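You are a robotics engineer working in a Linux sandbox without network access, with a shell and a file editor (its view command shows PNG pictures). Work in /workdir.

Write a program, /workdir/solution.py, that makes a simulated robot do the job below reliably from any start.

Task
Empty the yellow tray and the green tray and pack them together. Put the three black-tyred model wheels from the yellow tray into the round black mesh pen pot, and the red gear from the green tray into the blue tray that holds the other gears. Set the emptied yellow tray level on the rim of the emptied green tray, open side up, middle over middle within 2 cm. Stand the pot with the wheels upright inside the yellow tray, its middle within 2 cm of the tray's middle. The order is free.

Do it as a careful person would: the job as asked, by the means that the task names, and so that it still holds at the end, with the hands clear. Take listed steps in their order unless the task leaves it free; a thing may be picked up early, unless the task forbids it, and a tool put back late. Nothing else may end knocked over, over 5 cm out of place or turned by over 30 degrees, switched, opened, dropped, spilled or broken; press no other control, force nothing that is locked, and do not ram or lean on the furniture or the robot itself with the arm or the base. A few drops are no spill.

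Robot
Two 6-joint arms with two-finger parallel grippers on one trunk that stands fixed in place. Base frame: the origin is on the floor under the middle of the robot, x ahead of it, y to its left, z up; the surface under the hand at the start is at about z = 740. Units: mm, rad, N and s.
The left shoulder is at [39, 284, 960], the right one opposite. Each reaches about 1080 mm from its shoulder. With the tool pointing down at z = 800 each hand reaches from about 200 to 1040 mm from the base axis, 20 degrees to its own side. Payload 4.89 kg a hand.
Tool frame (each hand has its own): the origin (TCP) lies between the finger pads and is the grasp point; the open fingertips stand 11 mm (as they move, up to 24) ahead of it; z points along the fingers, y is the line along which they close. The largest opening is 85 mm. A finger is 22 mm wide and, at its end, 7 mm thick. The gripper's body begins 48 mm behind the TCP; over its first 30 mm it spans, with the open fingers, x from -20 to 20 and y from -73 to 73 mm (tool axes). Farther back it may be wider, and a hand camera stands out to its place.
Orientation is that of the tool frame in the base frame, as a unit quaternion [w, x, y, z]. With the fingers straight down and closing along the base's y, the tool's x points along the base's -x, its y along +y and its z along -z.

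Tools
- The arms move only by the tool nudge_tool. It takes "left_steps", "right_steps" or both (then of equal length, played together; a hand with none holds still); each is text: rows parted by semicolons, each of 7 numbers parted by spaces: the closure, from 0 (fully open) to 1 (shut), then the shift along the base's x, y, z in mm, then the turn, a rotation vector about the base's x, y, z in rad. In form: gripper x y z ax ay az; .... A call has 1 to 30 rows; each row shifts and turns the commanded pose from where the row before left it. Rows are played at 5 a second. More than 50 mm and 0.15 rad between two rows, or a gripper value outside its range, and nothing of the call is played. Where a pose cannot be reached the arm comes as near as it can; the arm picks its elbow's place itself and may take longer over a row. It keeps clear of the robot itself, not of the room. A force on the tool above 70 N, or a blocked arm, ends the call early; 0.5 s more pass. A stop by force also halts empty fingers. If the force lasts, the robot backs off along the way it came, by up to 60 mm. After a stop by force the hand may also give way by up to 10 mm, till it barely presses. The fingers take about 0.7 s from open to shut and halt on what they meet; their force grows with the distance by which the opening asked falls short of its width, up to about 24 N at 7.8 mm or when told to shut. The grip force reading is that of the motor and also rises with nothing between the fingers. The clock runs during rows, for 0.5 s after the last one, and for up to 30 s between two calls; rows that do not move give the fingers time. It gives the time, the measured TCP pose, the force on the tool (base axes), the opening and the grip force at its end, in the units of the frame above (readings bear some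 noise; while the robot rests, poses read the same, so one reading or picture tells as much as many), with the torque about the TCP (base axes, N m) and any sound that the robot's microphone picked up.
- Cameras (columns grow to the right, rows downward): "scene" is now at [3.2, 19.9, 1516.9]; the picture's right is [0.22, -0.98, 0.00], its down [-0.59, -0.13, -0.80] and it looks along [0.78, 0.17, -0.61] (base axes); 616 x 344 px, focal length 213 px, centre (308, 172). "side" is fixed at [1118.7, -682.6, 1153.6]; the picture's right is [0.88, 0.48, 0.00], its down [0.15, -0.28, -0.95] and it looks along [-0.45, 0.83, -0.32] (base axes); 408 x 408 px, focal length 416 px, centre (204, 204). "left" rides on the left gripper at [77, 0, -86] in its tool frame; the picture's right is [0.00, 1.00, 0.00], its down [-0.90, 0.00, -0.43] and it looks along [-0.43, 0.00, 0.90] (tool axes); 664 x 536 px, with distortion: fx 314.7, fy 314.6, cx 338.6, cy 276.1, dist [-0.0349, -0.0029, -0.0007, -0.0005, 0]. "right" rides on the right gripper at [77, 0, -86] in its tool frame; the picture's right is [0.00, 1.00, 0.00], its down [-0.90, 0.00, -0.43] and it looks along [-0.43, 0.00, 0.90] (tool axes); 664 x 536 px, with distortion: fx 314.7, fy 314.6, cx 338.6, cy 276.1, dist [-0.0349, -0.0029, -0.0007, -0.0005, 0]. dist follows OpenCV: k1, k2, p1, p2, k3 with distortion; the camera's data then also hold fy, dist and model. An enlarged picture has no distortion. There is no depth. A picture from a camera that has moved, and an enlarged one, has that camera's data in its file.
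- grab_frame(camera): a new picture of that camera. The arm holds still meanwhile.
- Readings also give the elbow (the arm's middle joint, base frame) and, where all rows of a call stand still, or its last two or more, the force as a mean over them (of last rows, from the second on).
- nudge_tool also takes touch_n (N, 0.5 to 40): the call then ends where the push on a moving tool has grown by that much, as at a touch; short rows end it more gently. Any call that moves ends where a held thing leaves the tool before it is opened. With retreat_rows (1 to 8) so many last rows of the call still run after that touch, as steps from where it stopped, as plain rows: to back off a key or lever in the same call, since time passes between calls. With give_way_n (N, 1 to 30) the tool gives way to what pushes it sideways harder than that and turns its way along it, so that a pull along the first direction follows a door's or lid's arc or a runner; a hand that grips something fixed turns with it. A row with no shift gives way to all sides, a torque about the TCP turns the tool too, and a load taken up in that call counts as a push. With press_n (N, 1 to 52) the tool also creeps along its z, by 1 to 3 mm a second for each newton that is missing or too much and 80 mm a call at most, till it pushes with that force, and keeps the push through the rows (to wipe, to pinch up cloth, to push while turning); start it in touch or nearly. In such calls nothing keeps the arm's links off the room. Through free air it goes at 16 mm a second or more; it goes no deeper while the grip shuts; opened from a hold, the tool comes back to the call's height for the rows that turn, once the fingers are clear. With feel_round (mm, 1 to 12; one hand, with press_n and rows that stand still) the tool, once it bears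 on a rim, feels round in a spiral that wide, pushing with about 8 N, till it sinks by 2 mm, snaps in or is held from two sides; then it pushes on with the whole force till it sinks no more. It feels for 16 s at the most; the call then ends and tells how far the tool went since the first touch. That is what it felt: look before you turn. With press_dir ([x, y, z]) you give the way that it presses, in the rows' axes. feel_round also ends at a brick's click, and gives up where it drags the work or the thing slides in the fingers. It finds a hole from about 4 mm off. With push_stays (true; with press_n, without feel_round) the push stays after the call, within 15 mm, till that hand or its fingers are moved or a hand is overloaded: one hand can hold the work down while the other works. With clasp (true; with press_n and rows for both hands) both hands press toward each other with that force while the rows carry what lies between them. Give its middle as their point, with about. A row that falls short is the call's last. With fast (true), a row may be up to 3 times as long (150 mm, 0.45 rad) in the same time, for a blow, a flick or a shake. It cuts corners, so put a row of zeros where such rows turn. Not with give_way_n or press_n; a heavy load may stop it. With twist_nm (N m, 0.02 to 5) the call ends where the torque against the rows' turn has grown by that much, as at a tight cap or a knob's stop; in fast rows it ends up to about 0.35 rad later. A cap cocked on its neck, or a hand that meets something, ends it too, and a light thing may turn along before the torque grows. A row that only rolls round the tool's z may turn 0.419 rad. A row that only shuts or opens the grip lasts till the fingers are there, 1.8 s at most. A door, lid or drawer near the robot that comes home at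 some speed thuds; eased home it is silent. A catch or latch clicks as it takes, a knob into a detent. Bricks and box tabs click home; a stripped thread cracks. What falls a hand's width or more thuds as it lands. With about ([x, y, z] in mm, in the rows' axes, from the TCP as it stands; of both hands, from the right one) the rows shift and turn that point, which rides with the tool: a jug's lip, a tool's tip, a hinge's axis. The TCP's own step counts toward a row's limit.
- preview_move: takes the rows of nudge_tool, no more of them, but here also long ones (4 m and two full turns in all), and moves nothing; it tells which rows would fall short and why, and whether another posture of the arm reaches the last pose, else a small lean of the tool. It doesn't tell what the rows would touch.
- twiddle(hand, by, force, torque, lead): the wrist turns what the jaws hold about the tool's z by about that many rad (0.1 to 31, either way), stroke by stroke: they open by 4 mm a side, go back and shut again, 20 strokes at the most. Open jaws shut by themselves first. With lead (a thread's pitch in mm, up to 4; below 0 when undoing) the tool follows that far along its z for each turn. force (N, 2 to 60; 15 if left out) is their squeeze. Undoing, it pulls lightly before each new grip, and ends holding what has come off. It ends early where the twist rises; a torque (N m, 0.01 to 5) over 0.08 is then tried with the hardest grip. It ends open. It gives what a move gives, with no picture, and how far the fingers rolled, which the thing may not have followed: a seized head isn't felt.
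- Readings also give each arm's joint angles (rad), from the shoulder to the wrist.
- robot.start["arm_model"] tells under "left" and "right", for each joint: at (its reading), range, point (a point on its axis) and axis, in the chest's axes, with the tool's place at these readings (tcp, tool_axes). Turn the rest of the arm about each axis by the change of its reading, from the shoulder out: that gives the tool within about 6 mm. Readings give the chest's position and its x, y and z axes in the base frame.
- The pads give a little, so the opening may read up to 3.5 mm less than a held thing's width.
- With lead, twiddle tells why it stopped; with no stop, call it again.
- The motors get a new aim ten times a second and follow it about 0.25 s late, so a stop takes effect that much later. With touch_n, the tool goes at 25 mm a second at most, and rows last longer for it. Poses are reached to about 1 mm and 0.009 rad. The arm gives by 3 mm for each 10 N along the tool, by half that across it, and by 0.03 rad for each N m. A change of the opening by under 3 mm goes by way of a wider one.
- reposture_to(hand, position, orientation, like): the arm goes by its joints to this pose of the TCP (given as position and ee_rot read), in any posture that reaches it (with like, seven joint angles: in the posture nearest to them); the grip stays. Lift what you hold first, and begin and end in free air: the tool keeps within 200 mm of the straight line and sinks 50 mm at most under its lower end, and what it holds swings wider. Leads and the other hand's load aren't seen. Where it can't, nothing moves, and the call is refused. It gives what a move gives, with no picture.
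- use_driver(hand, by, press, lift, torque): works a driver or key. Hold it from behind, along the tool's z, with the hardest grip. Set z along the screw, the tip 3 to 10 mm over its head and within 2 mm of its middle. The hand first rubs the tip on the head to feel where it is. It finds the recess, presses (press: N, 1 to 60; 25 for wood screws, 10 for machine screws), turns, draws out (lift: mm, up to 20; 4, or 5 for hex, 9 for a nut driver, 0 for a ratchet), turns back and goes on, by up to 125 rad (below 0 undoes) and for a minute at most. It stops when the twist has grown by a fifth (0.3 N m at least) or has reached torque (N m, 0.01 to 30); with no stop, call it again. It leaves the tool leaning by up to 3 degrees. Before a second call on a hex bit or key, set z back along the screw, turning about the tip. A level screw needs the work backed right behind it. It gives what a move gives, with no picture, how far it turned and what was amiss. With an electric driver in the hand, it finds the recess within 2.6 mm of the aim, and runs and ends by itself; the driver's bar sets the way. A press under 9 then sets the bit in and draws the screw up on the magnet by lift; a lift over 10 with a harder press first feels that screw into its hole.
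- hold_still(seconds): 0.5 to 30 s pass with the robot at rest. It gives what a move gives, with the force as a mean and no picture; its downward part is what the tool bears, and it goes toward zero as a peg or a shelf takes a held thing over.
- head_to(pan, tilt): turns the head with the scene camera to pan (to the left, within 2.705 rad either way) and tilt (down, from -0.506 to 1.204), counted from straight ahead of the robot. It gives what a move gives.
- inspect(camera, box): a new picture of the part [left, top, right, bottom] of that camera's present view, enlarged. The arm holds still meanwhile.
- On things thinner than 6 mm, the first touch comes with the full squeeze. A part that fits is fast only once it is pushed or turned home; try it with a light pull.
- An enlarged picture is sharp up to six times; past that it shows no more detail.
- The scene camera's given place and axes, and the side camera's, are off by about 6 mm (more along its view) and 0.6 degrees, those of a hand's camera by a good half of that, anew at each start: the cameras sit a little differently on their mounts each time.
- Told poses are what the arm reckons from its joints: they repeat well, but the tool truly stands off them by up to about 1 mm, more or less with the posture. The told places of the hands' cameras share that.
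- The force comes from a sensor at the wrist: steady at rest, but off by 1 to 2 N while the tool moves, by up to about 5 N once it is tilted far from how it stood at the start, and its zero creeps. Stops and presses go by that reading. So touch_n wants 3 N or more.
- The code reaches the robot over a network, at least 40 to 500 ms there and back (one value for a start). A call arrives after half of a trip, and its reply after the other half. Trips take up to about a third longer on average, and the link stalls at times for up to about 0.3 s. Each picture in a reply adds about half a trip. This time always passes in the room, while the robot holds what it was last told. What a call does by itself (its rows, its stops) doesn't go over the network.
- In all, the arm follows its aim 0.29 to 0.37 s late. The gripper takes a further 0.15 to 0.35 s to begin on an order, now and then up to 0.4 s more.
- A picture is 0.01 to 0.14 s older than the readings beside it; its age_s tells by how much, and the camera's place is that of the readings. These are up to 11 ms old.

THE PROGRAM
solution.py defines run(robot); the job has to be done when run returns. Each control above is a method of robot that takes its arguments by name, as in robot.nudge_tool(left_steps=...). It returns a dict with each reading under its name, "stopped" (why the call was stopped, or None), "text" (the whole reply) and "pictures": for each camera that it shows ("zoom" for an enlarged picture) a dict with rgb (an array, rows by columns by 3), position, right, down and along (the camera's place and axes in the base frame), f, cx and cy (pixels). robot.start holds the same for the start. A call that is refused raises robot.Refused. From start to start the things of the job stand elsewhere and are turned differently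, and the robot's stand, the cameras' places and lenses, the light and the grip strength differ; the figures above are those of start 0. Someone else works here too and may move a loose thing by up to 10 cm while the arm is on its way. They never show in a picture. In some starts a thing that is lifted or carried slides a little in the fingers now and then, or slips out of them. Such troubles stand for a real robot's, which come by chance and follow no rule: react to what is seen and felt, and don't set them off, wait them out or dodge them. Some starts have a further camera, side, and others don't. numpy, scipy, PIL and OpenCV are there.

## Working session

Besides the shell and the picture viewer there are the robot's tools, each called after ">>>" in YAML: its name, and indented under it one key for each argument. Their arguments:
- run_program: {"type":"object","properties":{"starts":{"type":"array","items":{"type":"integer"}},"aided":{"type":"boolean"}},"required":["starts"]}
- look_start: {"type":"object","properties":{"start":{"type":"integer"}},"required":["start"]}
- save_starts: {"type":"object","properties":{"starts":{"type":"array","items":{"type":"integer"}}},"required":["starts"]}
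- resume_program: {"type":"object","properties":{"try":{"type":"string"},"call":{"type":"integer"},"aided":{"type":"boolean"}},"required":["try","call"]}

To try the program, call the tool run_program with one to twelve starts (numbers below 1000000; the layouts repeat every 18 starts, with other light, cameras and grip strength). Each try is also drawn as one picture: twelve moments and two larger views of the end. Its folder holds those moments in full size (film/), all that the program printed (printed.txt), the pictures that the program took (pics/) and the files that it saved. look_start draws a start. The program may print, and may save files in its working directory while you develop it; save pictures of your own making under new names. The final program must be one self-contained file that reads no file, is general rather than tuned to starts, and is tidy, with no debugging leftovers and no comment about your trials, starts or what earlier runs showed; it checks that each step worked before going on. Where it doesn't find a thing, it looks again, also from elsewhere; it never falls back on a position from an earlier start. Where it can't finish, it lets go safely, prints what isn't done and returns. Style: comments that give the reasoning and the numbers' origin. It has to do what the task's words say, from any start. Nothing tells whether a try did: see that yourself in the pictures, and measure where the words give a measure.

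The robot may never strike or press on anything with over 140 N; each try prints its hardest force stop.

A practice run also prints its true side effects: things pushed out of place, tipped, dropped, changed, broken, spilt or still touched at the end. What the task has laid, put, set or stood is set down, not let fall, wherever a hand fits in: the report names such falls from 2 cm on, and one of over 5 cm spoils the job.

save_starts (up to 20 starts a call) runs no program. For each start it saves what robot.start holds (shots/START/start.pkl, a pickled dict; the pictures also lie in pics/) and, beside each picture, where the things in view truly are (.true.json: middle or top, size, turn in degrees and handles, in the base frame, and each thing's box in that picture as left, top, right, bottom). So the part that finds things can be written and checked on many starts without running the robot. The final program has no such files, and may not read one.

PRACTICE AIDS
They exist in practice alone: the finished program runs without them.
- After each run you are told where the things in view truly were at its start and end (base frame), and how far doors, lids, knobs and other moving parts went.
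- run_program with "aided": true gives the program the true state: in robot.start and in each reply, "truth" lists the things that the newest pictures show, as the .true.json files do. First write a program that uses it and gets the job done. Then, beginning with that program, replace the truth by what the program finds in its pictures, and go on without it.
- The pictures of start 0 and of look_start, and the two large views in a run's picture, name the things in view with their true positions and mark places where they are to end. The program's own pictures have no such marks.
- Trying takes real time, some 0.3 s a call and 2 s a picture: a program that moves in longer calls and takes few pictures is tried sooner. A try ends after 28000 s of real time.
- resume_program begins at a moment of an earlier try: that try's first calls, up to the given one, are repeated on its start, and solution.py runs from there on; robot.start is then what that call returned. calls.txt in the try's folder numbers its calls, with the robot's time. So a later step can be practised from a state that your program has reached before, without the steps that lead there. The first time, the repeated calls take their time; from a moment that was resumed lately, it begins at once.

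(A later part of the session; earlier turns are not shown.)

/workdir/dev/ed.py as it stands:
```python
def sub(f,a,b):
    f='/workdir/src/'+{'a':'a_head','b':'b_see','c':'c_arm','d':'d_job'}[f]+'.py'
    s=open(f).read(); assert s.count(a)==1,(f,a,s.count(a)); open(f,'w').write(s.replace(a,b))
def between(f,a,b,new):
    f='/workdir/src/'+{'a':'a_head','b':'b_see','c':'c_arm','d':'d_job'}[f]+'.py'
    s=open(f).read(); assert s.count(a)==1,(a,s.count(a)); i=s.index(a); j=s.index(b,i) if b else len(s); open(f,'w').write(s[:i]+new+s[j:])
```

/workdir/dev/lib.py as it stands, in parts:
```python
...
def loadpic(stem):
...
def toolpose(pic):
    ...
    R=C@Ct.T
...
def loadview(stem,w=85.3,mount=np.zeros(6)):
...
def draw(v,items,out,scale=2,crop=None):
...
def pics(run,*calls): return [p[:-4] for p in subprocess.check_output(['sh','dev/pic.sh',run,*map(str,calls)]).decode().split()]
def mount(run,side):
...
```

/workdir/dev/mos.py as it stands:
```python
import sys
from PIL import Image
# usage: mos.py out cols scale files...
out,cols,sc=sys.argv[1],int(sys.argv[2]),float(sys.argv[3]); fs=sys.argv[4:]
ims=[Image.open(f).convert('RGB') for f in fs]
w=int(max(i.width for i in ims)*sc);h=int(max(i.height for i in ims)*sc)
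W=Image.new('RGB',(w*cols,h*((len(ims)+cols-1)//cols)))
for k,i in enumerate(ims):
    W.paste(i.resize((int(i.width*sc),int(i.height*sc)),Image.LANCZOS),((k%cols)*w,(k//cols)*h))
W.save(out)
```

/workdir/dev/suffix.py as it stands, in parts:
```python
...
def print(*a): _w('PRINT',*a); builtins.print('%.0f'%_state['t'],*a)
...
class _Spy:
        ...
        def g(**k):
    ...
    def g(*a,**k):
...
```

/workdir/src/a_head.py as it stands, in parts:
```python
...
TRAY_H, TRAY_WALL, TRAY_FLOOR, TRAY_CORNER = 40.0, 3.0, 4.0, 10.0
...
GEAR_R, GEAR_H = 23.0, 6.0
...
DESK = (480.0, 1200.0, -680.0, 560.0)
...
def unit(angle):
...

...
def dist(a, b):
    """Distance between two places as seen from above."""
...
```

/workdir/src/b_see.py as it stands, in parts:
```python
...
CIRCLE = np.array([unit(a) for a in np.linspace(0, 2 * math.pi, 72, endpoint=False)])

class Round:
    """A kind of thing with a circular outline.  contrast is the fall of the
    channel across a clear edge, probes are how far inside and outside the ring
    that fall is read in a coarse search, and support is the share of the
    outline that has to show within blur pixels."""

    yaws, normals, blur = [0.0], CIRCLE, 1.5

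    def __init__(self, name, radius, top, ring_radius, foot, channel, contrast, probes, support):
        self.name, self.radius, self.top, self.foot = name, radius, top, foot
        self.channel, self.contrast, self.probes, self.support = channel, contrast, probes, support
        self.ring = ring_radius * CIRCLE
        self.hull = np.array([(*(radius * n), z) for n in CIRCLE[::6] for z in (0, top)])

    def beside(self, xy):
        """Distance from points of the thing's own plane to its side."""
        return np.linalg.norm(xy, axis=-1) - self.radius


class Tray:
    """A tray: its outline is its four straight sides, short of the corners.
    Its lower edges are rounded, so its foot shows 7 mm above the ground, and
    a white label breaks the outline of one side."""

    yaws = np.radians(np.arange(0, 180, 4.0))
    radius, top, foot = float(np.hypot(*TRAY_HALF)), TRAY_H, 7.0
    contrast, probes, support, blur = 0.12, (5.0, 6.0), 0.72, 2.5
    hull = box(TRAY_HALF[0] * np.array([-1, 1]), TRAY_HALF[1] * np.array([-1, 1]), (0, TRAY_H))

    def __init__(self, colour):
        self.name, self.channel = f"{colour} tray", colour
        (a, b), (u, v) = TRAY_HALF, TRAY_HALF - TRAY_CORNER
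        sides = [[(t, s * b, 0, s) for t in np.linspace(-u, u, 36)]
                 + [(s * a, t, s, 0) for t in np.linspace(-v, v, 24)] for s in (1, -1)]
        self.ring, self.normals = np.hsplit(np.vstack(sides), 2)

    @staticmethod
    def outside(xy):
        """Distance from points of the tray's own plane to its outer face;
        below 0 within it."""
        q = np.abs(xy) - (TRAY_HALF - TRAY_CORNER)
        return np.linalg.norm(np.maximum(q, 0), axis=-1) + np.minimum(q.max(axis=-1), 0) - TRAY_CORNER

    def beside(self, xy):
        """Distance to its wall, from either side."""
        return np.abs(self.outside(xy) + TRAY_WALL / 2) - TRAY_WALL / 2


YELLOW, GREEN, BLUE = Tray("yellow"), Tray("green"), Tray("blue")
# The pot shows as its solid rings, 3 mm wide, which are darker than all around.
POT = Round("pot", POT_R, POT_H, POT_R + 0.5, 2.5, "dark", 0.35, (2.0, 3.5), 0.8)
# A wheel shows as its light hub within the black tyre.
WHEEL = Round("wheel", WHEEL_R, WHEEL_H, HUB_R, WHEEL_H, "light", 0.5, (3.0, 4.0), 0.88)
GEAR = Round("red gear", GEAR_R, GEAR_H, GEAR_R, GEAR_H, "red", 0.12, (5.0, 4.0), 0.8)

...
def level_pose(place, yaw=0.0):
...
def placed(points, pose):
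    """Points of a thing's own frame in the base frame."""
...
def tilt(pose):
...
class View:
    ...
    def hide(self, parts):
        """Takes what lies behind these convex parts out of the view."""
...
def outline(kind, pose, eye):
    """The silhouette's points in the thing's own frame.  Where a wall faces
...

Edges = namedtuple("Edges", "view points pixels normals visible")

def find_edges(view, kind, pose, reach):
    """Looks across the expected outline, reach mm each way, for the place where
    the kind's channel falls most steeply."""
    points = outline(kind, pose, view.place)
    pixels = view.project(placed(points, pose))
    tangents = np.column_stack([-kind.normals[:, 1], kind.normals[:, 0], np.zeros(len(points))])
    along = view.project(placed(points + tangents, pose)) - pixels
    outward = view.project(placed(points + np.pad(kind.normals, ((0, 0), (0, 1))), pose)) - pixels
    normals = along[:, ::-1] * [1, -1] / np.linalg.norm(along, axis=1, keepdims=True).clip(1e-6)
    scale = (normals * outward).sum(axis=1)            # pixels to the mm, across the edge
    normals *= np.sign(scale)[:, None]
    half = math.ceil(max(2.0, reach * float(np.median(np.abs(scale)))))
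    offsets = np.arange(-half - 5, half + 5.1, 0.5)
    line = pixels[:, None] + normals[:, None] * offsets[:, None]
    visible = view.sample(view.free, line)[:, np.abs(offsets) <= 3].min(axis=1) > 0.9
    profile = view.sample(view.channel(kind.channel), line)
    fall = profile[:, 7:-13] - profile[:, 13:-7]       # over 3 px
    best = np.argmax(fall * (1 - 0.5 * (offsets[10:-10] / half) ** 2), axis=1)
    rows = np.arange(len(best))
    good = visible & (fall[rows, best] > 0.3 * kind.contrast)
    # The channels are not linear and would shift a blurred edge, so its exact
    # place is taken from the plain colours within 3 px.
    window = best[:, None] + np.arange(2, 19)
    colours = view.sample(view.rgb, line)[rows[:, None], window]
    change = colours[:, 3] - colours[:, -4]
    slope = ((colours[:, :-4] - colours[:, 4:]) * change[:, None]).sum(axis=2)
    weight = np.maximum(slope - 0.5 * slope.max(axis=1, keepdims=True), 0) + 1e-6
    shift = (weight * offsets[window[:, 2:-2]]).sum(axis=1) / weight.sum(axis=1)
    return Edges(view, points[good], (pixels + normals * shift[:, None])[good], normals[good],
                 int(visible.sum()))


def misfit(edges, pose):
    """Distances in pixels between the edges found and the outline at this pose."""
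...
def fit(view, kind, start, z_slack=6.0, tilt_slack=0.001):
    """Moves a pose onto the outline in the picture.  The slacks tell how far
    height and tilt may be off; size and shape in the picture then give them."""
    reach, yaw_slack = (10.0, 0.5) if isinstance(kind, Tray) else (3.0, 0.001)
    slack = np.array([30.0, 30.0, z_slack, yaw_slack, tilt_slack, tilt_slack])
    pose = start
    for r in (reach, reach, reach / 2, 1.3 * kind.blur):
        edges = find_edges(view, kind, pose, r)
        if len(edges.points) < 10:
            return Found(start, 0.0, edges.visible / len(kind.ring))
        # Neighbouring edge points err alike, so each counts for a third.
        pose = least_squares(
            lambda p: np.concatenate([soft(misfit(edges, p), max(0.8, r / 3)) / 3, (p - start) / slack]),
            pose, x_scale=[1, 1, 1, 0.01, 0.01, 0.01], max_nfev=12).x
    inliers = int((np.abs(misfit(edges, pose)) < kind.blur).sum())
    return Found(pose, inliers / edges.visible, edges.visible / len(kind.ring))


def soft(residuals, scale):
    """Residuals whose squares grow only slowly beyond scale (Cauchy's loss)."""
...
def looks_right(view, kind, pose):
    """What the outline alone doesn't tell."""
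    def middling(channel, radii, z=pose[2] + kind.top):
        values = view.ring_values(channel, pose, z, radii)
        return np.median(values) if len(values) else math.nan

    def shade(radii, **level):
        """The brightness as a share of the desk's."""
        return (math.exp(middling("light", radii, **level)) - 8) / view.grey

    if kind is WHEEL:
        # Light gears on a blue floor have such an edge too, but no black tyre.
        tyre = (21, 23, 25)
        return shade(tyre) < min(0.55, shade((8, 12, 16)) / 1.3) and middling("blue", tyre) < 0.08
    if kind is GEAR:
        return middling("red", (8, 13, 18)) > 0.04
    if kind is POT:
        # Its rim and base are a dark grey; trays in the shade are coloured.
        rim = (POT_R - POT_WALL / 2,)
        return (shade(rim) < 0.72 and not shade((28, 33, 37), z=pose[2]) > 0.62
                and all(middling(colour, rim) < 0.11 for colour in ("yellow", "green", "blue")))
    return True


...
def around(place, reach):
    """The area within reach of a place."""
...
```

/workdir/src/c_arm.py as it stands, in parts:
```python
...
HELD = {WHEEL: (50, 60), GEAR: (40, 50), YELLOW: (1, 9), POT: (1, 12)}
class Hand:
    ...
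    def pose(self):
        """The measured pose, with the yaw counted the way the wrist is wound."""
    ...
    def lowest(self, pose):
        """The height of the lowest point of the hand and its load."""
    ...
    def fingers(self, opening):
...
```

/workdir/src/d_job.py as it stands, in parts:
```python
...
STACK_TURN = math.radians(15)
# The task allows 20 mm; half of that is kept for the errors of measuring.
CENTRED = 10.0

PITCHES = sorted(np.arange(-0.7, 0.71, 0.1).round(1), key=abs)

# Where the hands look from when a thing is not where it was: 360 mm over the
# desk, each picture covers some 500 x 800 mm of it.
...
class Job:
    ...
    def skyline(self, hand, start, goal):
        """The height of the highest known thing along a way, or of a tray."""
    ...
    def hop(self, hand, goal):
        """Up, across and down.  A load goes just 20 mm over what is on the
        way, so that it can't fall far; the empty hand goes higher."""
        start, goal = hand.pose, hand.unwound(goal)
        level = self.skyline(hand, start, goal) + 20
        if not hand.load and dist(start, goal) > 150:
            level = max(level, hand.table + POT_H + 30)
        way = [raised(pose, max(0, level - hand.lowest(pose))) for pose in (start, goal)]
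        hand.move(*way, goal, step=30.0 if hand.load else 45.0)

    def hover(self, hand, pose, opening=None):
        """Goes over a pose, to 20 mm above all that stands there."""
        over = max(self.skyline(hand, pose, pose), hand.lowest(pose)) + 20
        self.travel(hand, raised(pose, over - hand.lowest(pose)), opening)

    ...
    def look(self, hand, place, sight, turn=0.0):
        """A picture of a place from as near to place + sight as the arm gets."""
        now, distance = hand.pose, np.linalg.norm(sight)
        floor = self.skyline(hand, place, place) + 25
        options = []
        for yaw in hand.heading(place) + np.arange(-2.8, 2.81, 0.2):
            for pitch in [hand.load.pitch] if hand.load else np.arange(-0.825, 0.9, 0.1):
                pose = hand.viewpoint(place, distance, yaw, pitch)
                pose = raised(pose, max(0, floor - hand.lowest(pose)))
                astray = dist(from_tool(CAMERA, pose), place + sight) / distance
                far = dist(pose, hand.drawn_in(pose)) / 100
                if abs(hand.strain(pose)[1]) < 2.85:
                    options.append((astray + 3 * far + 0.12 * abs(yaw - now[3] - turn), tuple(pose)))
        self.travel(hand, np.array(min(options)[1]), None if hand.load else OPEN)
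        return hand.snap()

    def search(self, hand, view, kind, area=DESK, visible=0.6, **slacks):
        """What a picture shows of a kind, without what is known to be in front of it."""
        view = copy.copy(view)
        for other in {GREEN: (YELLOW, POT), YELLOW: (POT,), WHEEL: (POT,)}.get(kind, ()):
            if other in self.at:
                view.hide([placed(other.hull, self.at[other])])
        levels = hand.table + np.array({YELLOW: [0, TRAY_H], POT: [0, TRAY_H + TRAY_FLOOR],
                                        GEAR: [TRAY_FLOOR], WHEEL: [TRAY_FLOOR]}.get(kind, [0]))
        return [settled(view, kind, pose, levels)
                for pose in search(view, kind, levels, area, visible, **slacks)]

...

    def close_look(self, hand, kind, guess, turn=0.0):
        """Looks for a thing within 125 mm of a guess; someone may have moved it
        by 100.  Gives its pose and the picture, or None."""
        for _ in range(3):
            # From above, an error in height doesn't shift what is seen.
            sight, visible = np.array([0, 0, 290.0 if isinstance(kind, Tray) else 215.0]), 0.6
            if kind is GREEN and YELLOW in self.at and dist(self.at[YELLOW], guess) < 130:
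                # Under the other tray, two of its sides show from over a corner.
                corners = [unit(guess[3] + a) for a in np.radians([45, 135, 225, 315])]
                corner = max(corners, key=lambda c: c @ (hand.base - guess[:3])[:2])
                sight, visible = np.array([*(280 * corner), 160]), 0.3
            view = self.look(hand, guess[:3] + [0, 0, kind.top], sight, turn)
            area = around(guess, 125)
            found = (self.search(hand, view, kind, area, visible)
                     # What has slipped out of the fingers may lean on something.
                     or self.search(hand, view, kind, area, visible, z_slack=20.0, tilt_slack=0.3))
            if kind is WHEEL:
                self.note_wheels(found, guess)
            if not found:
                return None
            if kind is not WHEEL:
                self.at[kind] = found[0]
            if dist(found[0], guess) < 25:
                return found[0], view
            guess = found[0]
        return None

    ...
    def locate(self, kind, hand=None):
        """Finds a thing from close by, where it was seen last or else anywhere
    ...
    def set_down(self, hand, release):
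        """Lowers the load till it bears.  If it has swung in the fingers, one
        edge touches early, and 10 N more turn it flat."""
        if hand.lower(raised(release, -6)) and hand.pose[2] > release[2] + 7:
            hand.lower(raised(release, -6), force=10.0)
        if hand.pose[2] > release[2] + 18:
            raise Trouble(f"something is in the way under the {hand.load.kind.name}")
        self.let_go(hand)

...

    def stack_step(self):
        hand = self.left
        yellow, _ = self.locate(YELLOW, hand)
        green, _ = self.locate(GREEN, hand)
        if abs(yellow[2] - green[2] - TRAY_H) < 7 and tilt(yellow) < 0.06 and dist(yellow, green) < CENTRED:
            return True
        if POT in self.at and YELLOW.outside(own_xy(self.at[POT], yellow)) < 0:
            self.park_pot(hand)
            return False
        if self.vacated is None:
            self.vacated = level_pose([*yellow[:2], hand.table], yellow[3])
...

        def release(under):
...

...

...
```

```bash
cd /workdir && python3 - <<'EOF'
exec(open('dev/ed.py').read())
between('b','class Round:','    def beside(self, xy):\n        """Distance from points','''class Round:
    """A kind of thing with a circular outline.  contrast is the fall of the
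    channel across a clear edge, probes are how far inside and outside the ring
    that fall is read in a coarse search, rough is how many mm the true edge
    strays from the ring, and support is the share of it that has to show."""

    yaws, normals = [0.0], CIRCLE

    def __init__(self, name, radius, top, ring_radius, foot, channel, contrast, probes, rough, support):
        self.name, self.radius, self.top, self.foot = name, radius, top, foot
        self.channel, self.contrast, self.probes = channel, contrast, probes
        self.rough, self.support = rough, support
        self.ring = ring_radius * CIRCLE
        self.hull = np.array([(*(radius * n), z) for n in CIRCLE[::6] for z in (0, top)])

''')
sub('b',"contrast, probes, support, blur = 0.12, (5.0, 6.0), 0.72, 2.5","contrast, probes, rough, support = 0.12, (5.0, 6.0), 1.2, 0.72")
sub('b','(2.0, 3.5), 0.8)','(2.0, 3.5), 0.5, 0.8)')
sub('b','(3.0, 4.0), 0.88)','(3.0, 4.0), 0.2, 0.88)')
sub('b','GEAR = Round("red gear", GEAR_R, GEAR_H, GEAR_R, GEAR_H, "red", 0.12, (5.0, 4.0), 0.8)','# The gear\'s teeth are 3 mm deep.\nGEAR = Round("red gear", GEAR_R, GEAR_H, GEAR_R - 0.5, GEAR_H, "red", 0.12, (5.0, 4.0), 1.8, 0.75)')
sub('b','Edges = namedtuple("Edges", "view points pixels normals visible")','# scale: pixels to the mm across the edges; visible: how many points are in view.\nEdges = namedtuple("Edges", "view points pixels normals scale visible")')
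sub('b','''    scale = (normals * outward).sum(axis=1)            # pixels to the mm, across the edge
    normals *= np.sign(scale)[:, None]
    half = math.ceil(max(2.0, reach * float(np.median(np.abs(scale)))))
''','''    across = (normals * outward).sum(axis=1)
    normals *= np.sign(across)[:, None]
    scale = float(np.median(np.abs(across)))
    half = math.ceil(np.clip(reach * scale, 2, 60))
''')
sub('b',"                 int(visible.sum()))","                 scale, int(visible.sum()))")
sub('b',"(reach, reach, reach / 2, 1.3 * kind.blur)","(reach, reach, reach / 2, 1.8 + kind.rough)")
sub('b',"soft(misfit(edges, p), max(0.8, r / 3))","soft(misfit(edges, p), max(0.8, r / 3, kind.rough * edges.scale / 2))")
sub('b',"(np.abs(misfit(edges, pose)) < kind.blur)","(np.abs(misfit(edges, pose)) < 1.3 + kind.rough * edges.scale)")

between('d','    def close_look(','            if kind is WHEEL:\n                self.note_wheels','''    def close_look(self, hand, kind, guess, turn=0.0):
        """Looks for a thing within 125 mm of a guess; someone may have moved it
        by 100.  Gives its pose and the picture, or None."""
        # From above, an error in height doesn't shift what is seen.
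        sight = np.array([0, 0, 290.0 if isinstance(kind, Tray) else 215.0])
        for _ in range(3):
            view = self.look(hand, guess[:3] + [0, 0, kind.top], sight, turn)
            found = self.search(hand, view, kind, around(guess, 125))
            if not found and kind in HELD:
                # What has slipped out of the fingers may lean on something.
                found = self.search(hand, view, kind, around(guess, 125), z_slack=20.0, tilt_slack=0.3)
''')
between('d','    def search(self, hand, view, kind','        levels = hand.table','''    def unblocked(self, view, kind):
        """A picture without what is known to stand in front of a kind."""
        view = copy.copy(view)
        for other in {GREEN: (YELLOW, POT), YELLOW: (POT,), WHEEL: (POT,)}.get(kind, ()):
            if other in self.at:
                view.hide([placed(other.hull, self.at[other])])
        return view

    def search(self, hand, view, kind, area=DESK, visible=0.6, **slacks):
        """What a picture shows of a kind, at the levels where it can stand."""
''')
sub('d',"for pose in search(view, kind, levels, area, visible, **slacks)]","for pose in search(self.unblocked(view, kind), kind, levels, area, visible, **slacks)]")
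between('d','    def stack_step(self):','        if POT in self.at and YELLOW.outside','''    def centred_on_green(self, hand, yellow):
        """Under the yellow tray, two sides of the green one show from low over
        a corner; they have to be where a centred tray would have them."""
        corners = [unit(yellow[3] + angle) for angle in np.radians([45, 135, 225, 315])]
        corner = max(corners, key=lambda c: c @ (hand.base - yellow[:3])[:2])
        view = self.unblocked(self.look(hand, yellow[:3], np.array([*(280 * corner), 160])), GREEN)
        green = max((fit(view, GREEN, level_pose([*yellow[:2], hand.table], yellow[3] + turn), z_slack=1.0)
                     for turn in (STACK_TURN, -STACK_TURN)), key=lambda found: found.support)
        if green.support < 0.6 or green.visible < 0.25:
            return False
        self.at[GREEN] = green.pose
        return dist(green.pose, yellow) < CENTRED

    def stack_step(self):
        hand = self.left
        yellow, _ = self.locate(YELLOW, hand)
        if yellow[2] < hand.table + 10 and tilt(yellow) < 0.06:
            self.locate(GREEN, hand)
        elif (abs(yellow[2] - hand.table - TRAY_H) < 7 and tilt(yellow) < 0.06
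              and self.centred_on_green(hand, yellow)):
            return True
''')
sub('d','''        """Up, across and down.  A load goes just 20 mm over what is on the
        way, so that it can't fall far; the empty hand goes higher."""''','''        """Up, across and down.  A load goes just over what is on the way, so
        that it can't fall far; the empty hand goes higher."""''')
sub('d',"level = self.skyline(hand, start, goal) + 20","level = self.skyline(hand, start, goal) + HEADROOM")
sub('d','''        """Goes over a pose, to 20 mm above all that stands there."""
        over = max(self.skyline(hand, pose, pose), hand.lowest(pose)) + 20''','''        """Goes over a pose, above all that stands there."""
        over = max(self.skyline(hand, pose, pose), hand.lowest(pose)) + HEADROOM''')
sub('d',"floor = self.skyline(hand, place, place) + 25","floor = self.skyline(hand, place, place) + HEADROOM")
sub('d','''CENTRED = 10.0
''','''CENTRED = 10.0
# The deepest grip is 27 mm, so a load can't slide down farther than this and
# still hang in the fingers.
HEADROOM = 30.0
''')
sub('d',"if hand.pose[2] > release[2] + 18:","if hand.pose[2] > release[2] + HEADROOM - 2:")
EOF
cat > /tmp/t.py <<'EOF'
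exec(open('/workdir/dev/lib.py').read())
for run,side,calls,kind,P in (('012_start1','left',(32,34),GEAR,[740,300,744]),('012_start1','left',(49,69),GEAR,[1011,102,744]),('011_start0','right',(60,73,86),POT,[802,-216,740])):
    for p in pics(run,*calls):
        v=loadview(p,mount=mount(run,side),w=58); G=level_pose(P)
        f=fit(v,kind,G); print(p[-12:],v.place.round(),(f.pose-G).round(1),np.round(f[1:],2),len(search(v,kind,[P[2]],around(P,125))))
for run,calls,y in (('012_start1',(177,199,263),([742,299.5,780.3],1.83)),('012_start2',(113,121),([690.5,250.6,779.2],1.32))):
    for p in pics(run,*calls):
        v=loadview(p,mount=mount(run,'left')); Y=level_pose(*y); v.hide([placed(YELLOW.hull,Y)])
        for t in (1,-1):
            G=level_pose([*Y[:2],Y[2]-40],Y[3]+t*STACK_TURN)
            f=fit(v,GREEN,G,z_slack=1); print(p[-12:],(f.pose-G).round(1),np.round(f[1:],2))
EOF
python3 /tmp/t.py;  export OMP_NUM_THREADS=1 OPENBLAS_NUM_THREADS=1; (for k in yp wrgb; do python3 dev/evalsee.py $k > /tmp/ev_$k.txt 2>&1 & done; wait); cat /tmp/ev_yp.txt /tmp/ev_wrgb.txt; grep -o "TRUE.*pen po[^)]*), 0, [0-9]*" runs/012_start3/log.txt | grep -o "'pen po.*" | head -4
```

```text
ics/040_left [736. 303. 968.] [ 1.  -0.4 -1.7  0.  -0.   0. ] [1. 1.] 1
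ics/043_left [665. 296. 900.] [-1.1  0.3  0.6 -0.   0.   0. ] [1. 1.] 1
ics/062_left [1013.  103.  980.] [ 0.4 -0.2  0.1  0.  -0.  -0. ] [1. 1.] 1
ics/088_left [1015.  104.  980.] [ 0.5 -0.3 -0.3  0.  -0.  -0. ] [1. 1.] 1
cs/076_right [ 734. -241.  969.] [ 2.8  0.6  1.9 -0.   0.   0. ] [0.58 0.79] 0
cs/092_right [ 740. -150.  969.] [ 1.7 -2.5  3.2 -0.   0.   0. ] [0.51 0.68] 0
cs/108_right [ 745. -282.  970.] [1.3 3.5 0.4 0.  0.  0. ] [0.53 0.68] 0
ics/212_left [ 6.2  9.4 -0.  -0.1 -0.  -0. ] [0.11 0.38]
ics/212_left [-2.4  0.8 -0.   0.   0.   0. ] [1.   0.48]
ics/236_left [ 0.4  0.7 -0.  -0.3  0.  -0. ] [0.2  0.45]
ics/236_left [-1.9  1.  -0.   0.   0.   0. ] [1.   0.43]
ics/304_left [-1.4  4.6 -0.  -0.3 -0.  -0. ] [0.21 0.48]
ics/304_left [-2.   0.9 -0.1  0.   0.   0. ] [1.   0.44]
ics/146_left [-1.   0.7 -0.  -0.   0.   0. ] [0.76 0.42]
ics/146_left [0. 0. 0. 0. 0. 0.] [0.   0.32]
ics/155_left [-1.5 -0.  -0.  -0.  -0.  -0. ] [0.98 0.44]
ics/155_left [-1.5 -0.1 -0.   0.5 -0.  -0. ] [0.98 0.44]
FALSE 009left5 yellow tray 1 [649.0, 38.0, 795.0, 3.0] 0.76 0.62
FALSE 009left5 pot 0 [793.0, -197.0, 740.0, 0.0] 0.95 0.78
MISS 009left5 pot [802.0, -217.0, 740.0] 0.26 0.74 True
MISS shots/4left0 pot [726.0, -171.0, 740.0] 0.68 0.65 True
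yellow tray 118 support [0.78 0.85 0.88 0.97] dz [0. 0.] [-10.7  -9.9  -4.7   1.5   5.3]
pot 58 support [0.83 0.84 0.97 1.  ] dz [0. 0.] [-6.3 -3.4  1.   4.8  5.6]
MISS 007_start11left3 wheel [766.0, 50.0, 744.0] 0.78 1.0 True
MISS 007_start15left3 wheel [816.0, 50.0, 744.0] 0.82 1.0 True
MISS 007_start17left3 wheel [716.0, 100.0, 744.0] 0.82 1.0 True
MISS 007_start9left3 wheel [766.0, 100.0, 744.0] 0.83 1.0 True
MISS shots/15left0 red gear [790.0, 250.0, 744.0] 0.68 1.0 False
MISS shots/16left0 red gear [828.0, 103.0, 744.0] 0.0 1.0 False
MISS shots/1020right0 green tray [740.0, 300.0, 740.0] 0.88 0.61 True
MISS shots/1027left0 blue tray [969.0, 128.0, 740.0] 0.79 0.62 True
FALSE shots/1029left0 wheel 2 [1130.0, -105.0, 744.0, -0.0] 0.89 0.64
wheel 318 support [0.9 1.  1.  1. ] dz [0. 0.] [-6.7 -4.6  0.5  2.5  3.6]
red gear 93 support [0.88 1.   1.   1.  ] dz [0. 0.] [-5.5 -2.2  0.7  6.7  9.5]
green tray 81 support [0.74 0.83 0.87 0.88] dz [-13.9   0. ] [-17.3 -13.6  -4.9   0.7   5.3]
blue tray 55 support [0.75 0.84 0.94 0.99] dz [0. 0.] [-10.8  -9.4  -1.6   3.2   6.9]
'pen po', (792.0, -303.0, 789.0), 0, 0
'pen po', (791.0, -302.0, 789.0), 0, 0
'pen po', (790.0, -302.0, 789.0), 0, 0
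'pen po', (733.0, -330.0, 789.0), 0, 0
```

```bash
cd /workdir && cat > /tmp/t.py <<'EOF'
exec(open('/workdir/dev/lib.py').read())
rng=np.random.default_rng(0)
for run in ('012_start1','012_start2','012_start3','012_start4'):
    L=open(f'runs/{run}/log.txt').read().split('\n'); last={}; w=85
    for l in L:
        m=re.match(r"\[\d+ #(\d+)\] close_look \('(\w+)', '([\w ]+)', (\[.*\])\)",l)
        if m: last[m[3]]=np.array(eval(m[4]))
        m=re.match(r"\[\d+ #(\d+)\]   mv (\w+) .* w ([0-9.]+)",l)
        if m: side,w=m[2],float(m[3])
        m=re.match(r"\[\d+ #(\d+)\]   still\? pot .*\] (.*)",l)
        if m:
            p=pics(run,m[1])[0]; v=loadview(p,w,mount(run,side)); P=last['pot']
            if w>40:
                t,R=toolpose(loadpic(p)); v.hide([WHEEL.hull+[P[0],P[1],t[2]-26]])
            f=fit(v,POT,P,z_slack=2); out=[]
            for d in (8,12,20,40,70):
                S=[]
                for a in np.arange(12)*math.pi/6:
                    Q=P+np.r_[d*unit(a),0,0,0,0]; g=fit(v,POT,Q,z_slack=2); S.append(1.5 if g.visible<0.12 else g.support if dist(g.pose,Q)<5 else 0)
                out.append(max(S))
            print(run,m[1],round(w),m[2],'|',round(dist(f.pose,P),1),np.round(f[1:],2),np.round(out,2))
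            if run=='012_start3' and w>40: draw(v,[(POT,P)],'/tmp/o%s.png'%m[1],3,(230,150,450,380))
EOF
rm -f /tmp/o*.png; python3 /tmp/t.py; python3 dev/mos.py dev/m.png 3 0.8 /tmp/o*.png
```

```text
012_start1 120 56 0.82 0.53 | 0.7 [0.76 0.53] [0.62 0.69 0.62 0.   0.  ]
012_start1 133 56 0.81 0.44 | 3.5 [0.85 0.46] [0.85 0.57 0.54 0.34 0.24]
012_start1 146 54 0.89 0.39 | 3.6 [0.93 0.39] [0.93 0.56 0.71 0.55 0.21]
012_start2 60 55 0.92 0.53 | 0.4 [0.95 0.51] [0.53 0.53 0.63 0.   0.  ]
012_start2 73 56 0.78 0.44 | 3.1 [0.84 0.44] [0.84 0.3  0.3  0.5  0.22]
012_start2 86 55 0.85 0.47 | 0.8 [0.82 0.47] [0.81 0.62 0.48 0.6  0.12]
012_start3 60 56 0.72 0.5 | 2.2 [0.83 0.5 ] [0.54 0.48 0.62 0.   0.  ]
012_start3 73 55 0.77 0.43 | 2.7 [0.87 0.43] [0.56 0.56 0.55 0.29 0.21]
012_start3 86 54 0.73 0.36 | 3.2 [0.81 0.36] [0.81 0.46 0.63 0.55 0.37]
012_start3 120 24 0.86 0.71 | 0.3 [0.86 0.71] [0.25 0.42 0.49 0.46 0.23]
012_start3 133 24 0.84 0.71 | 0.6 [0.86 0.71] [0.4  0.48 0.46 0.44 0.17]
012_start3 147 24 0.96 0.72 | 0.6 [0.98 0.72] [0.22 0.42 0.48 0.46 0.26]
012_start4 60 56 0.59 0.51 | 0.2 [0.68 0.53] [0.61 0.52 0.58 0.22 0.15]
012_start4 74 56 0.88 0.44 | 2.5 [0.85 0.47] [0.56 0.4  0.37 0.17 0.15]
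012_start4 87 56 0.87 0.42 | 3.6 [0.87 0.43] [0.87 0.57 0.52 0.44 0.11]
012_start4 122 24 0.9 0.72 | 0.7 [0.92 0.71] [0.29 0.3  0.28 0.48 0.08]
```

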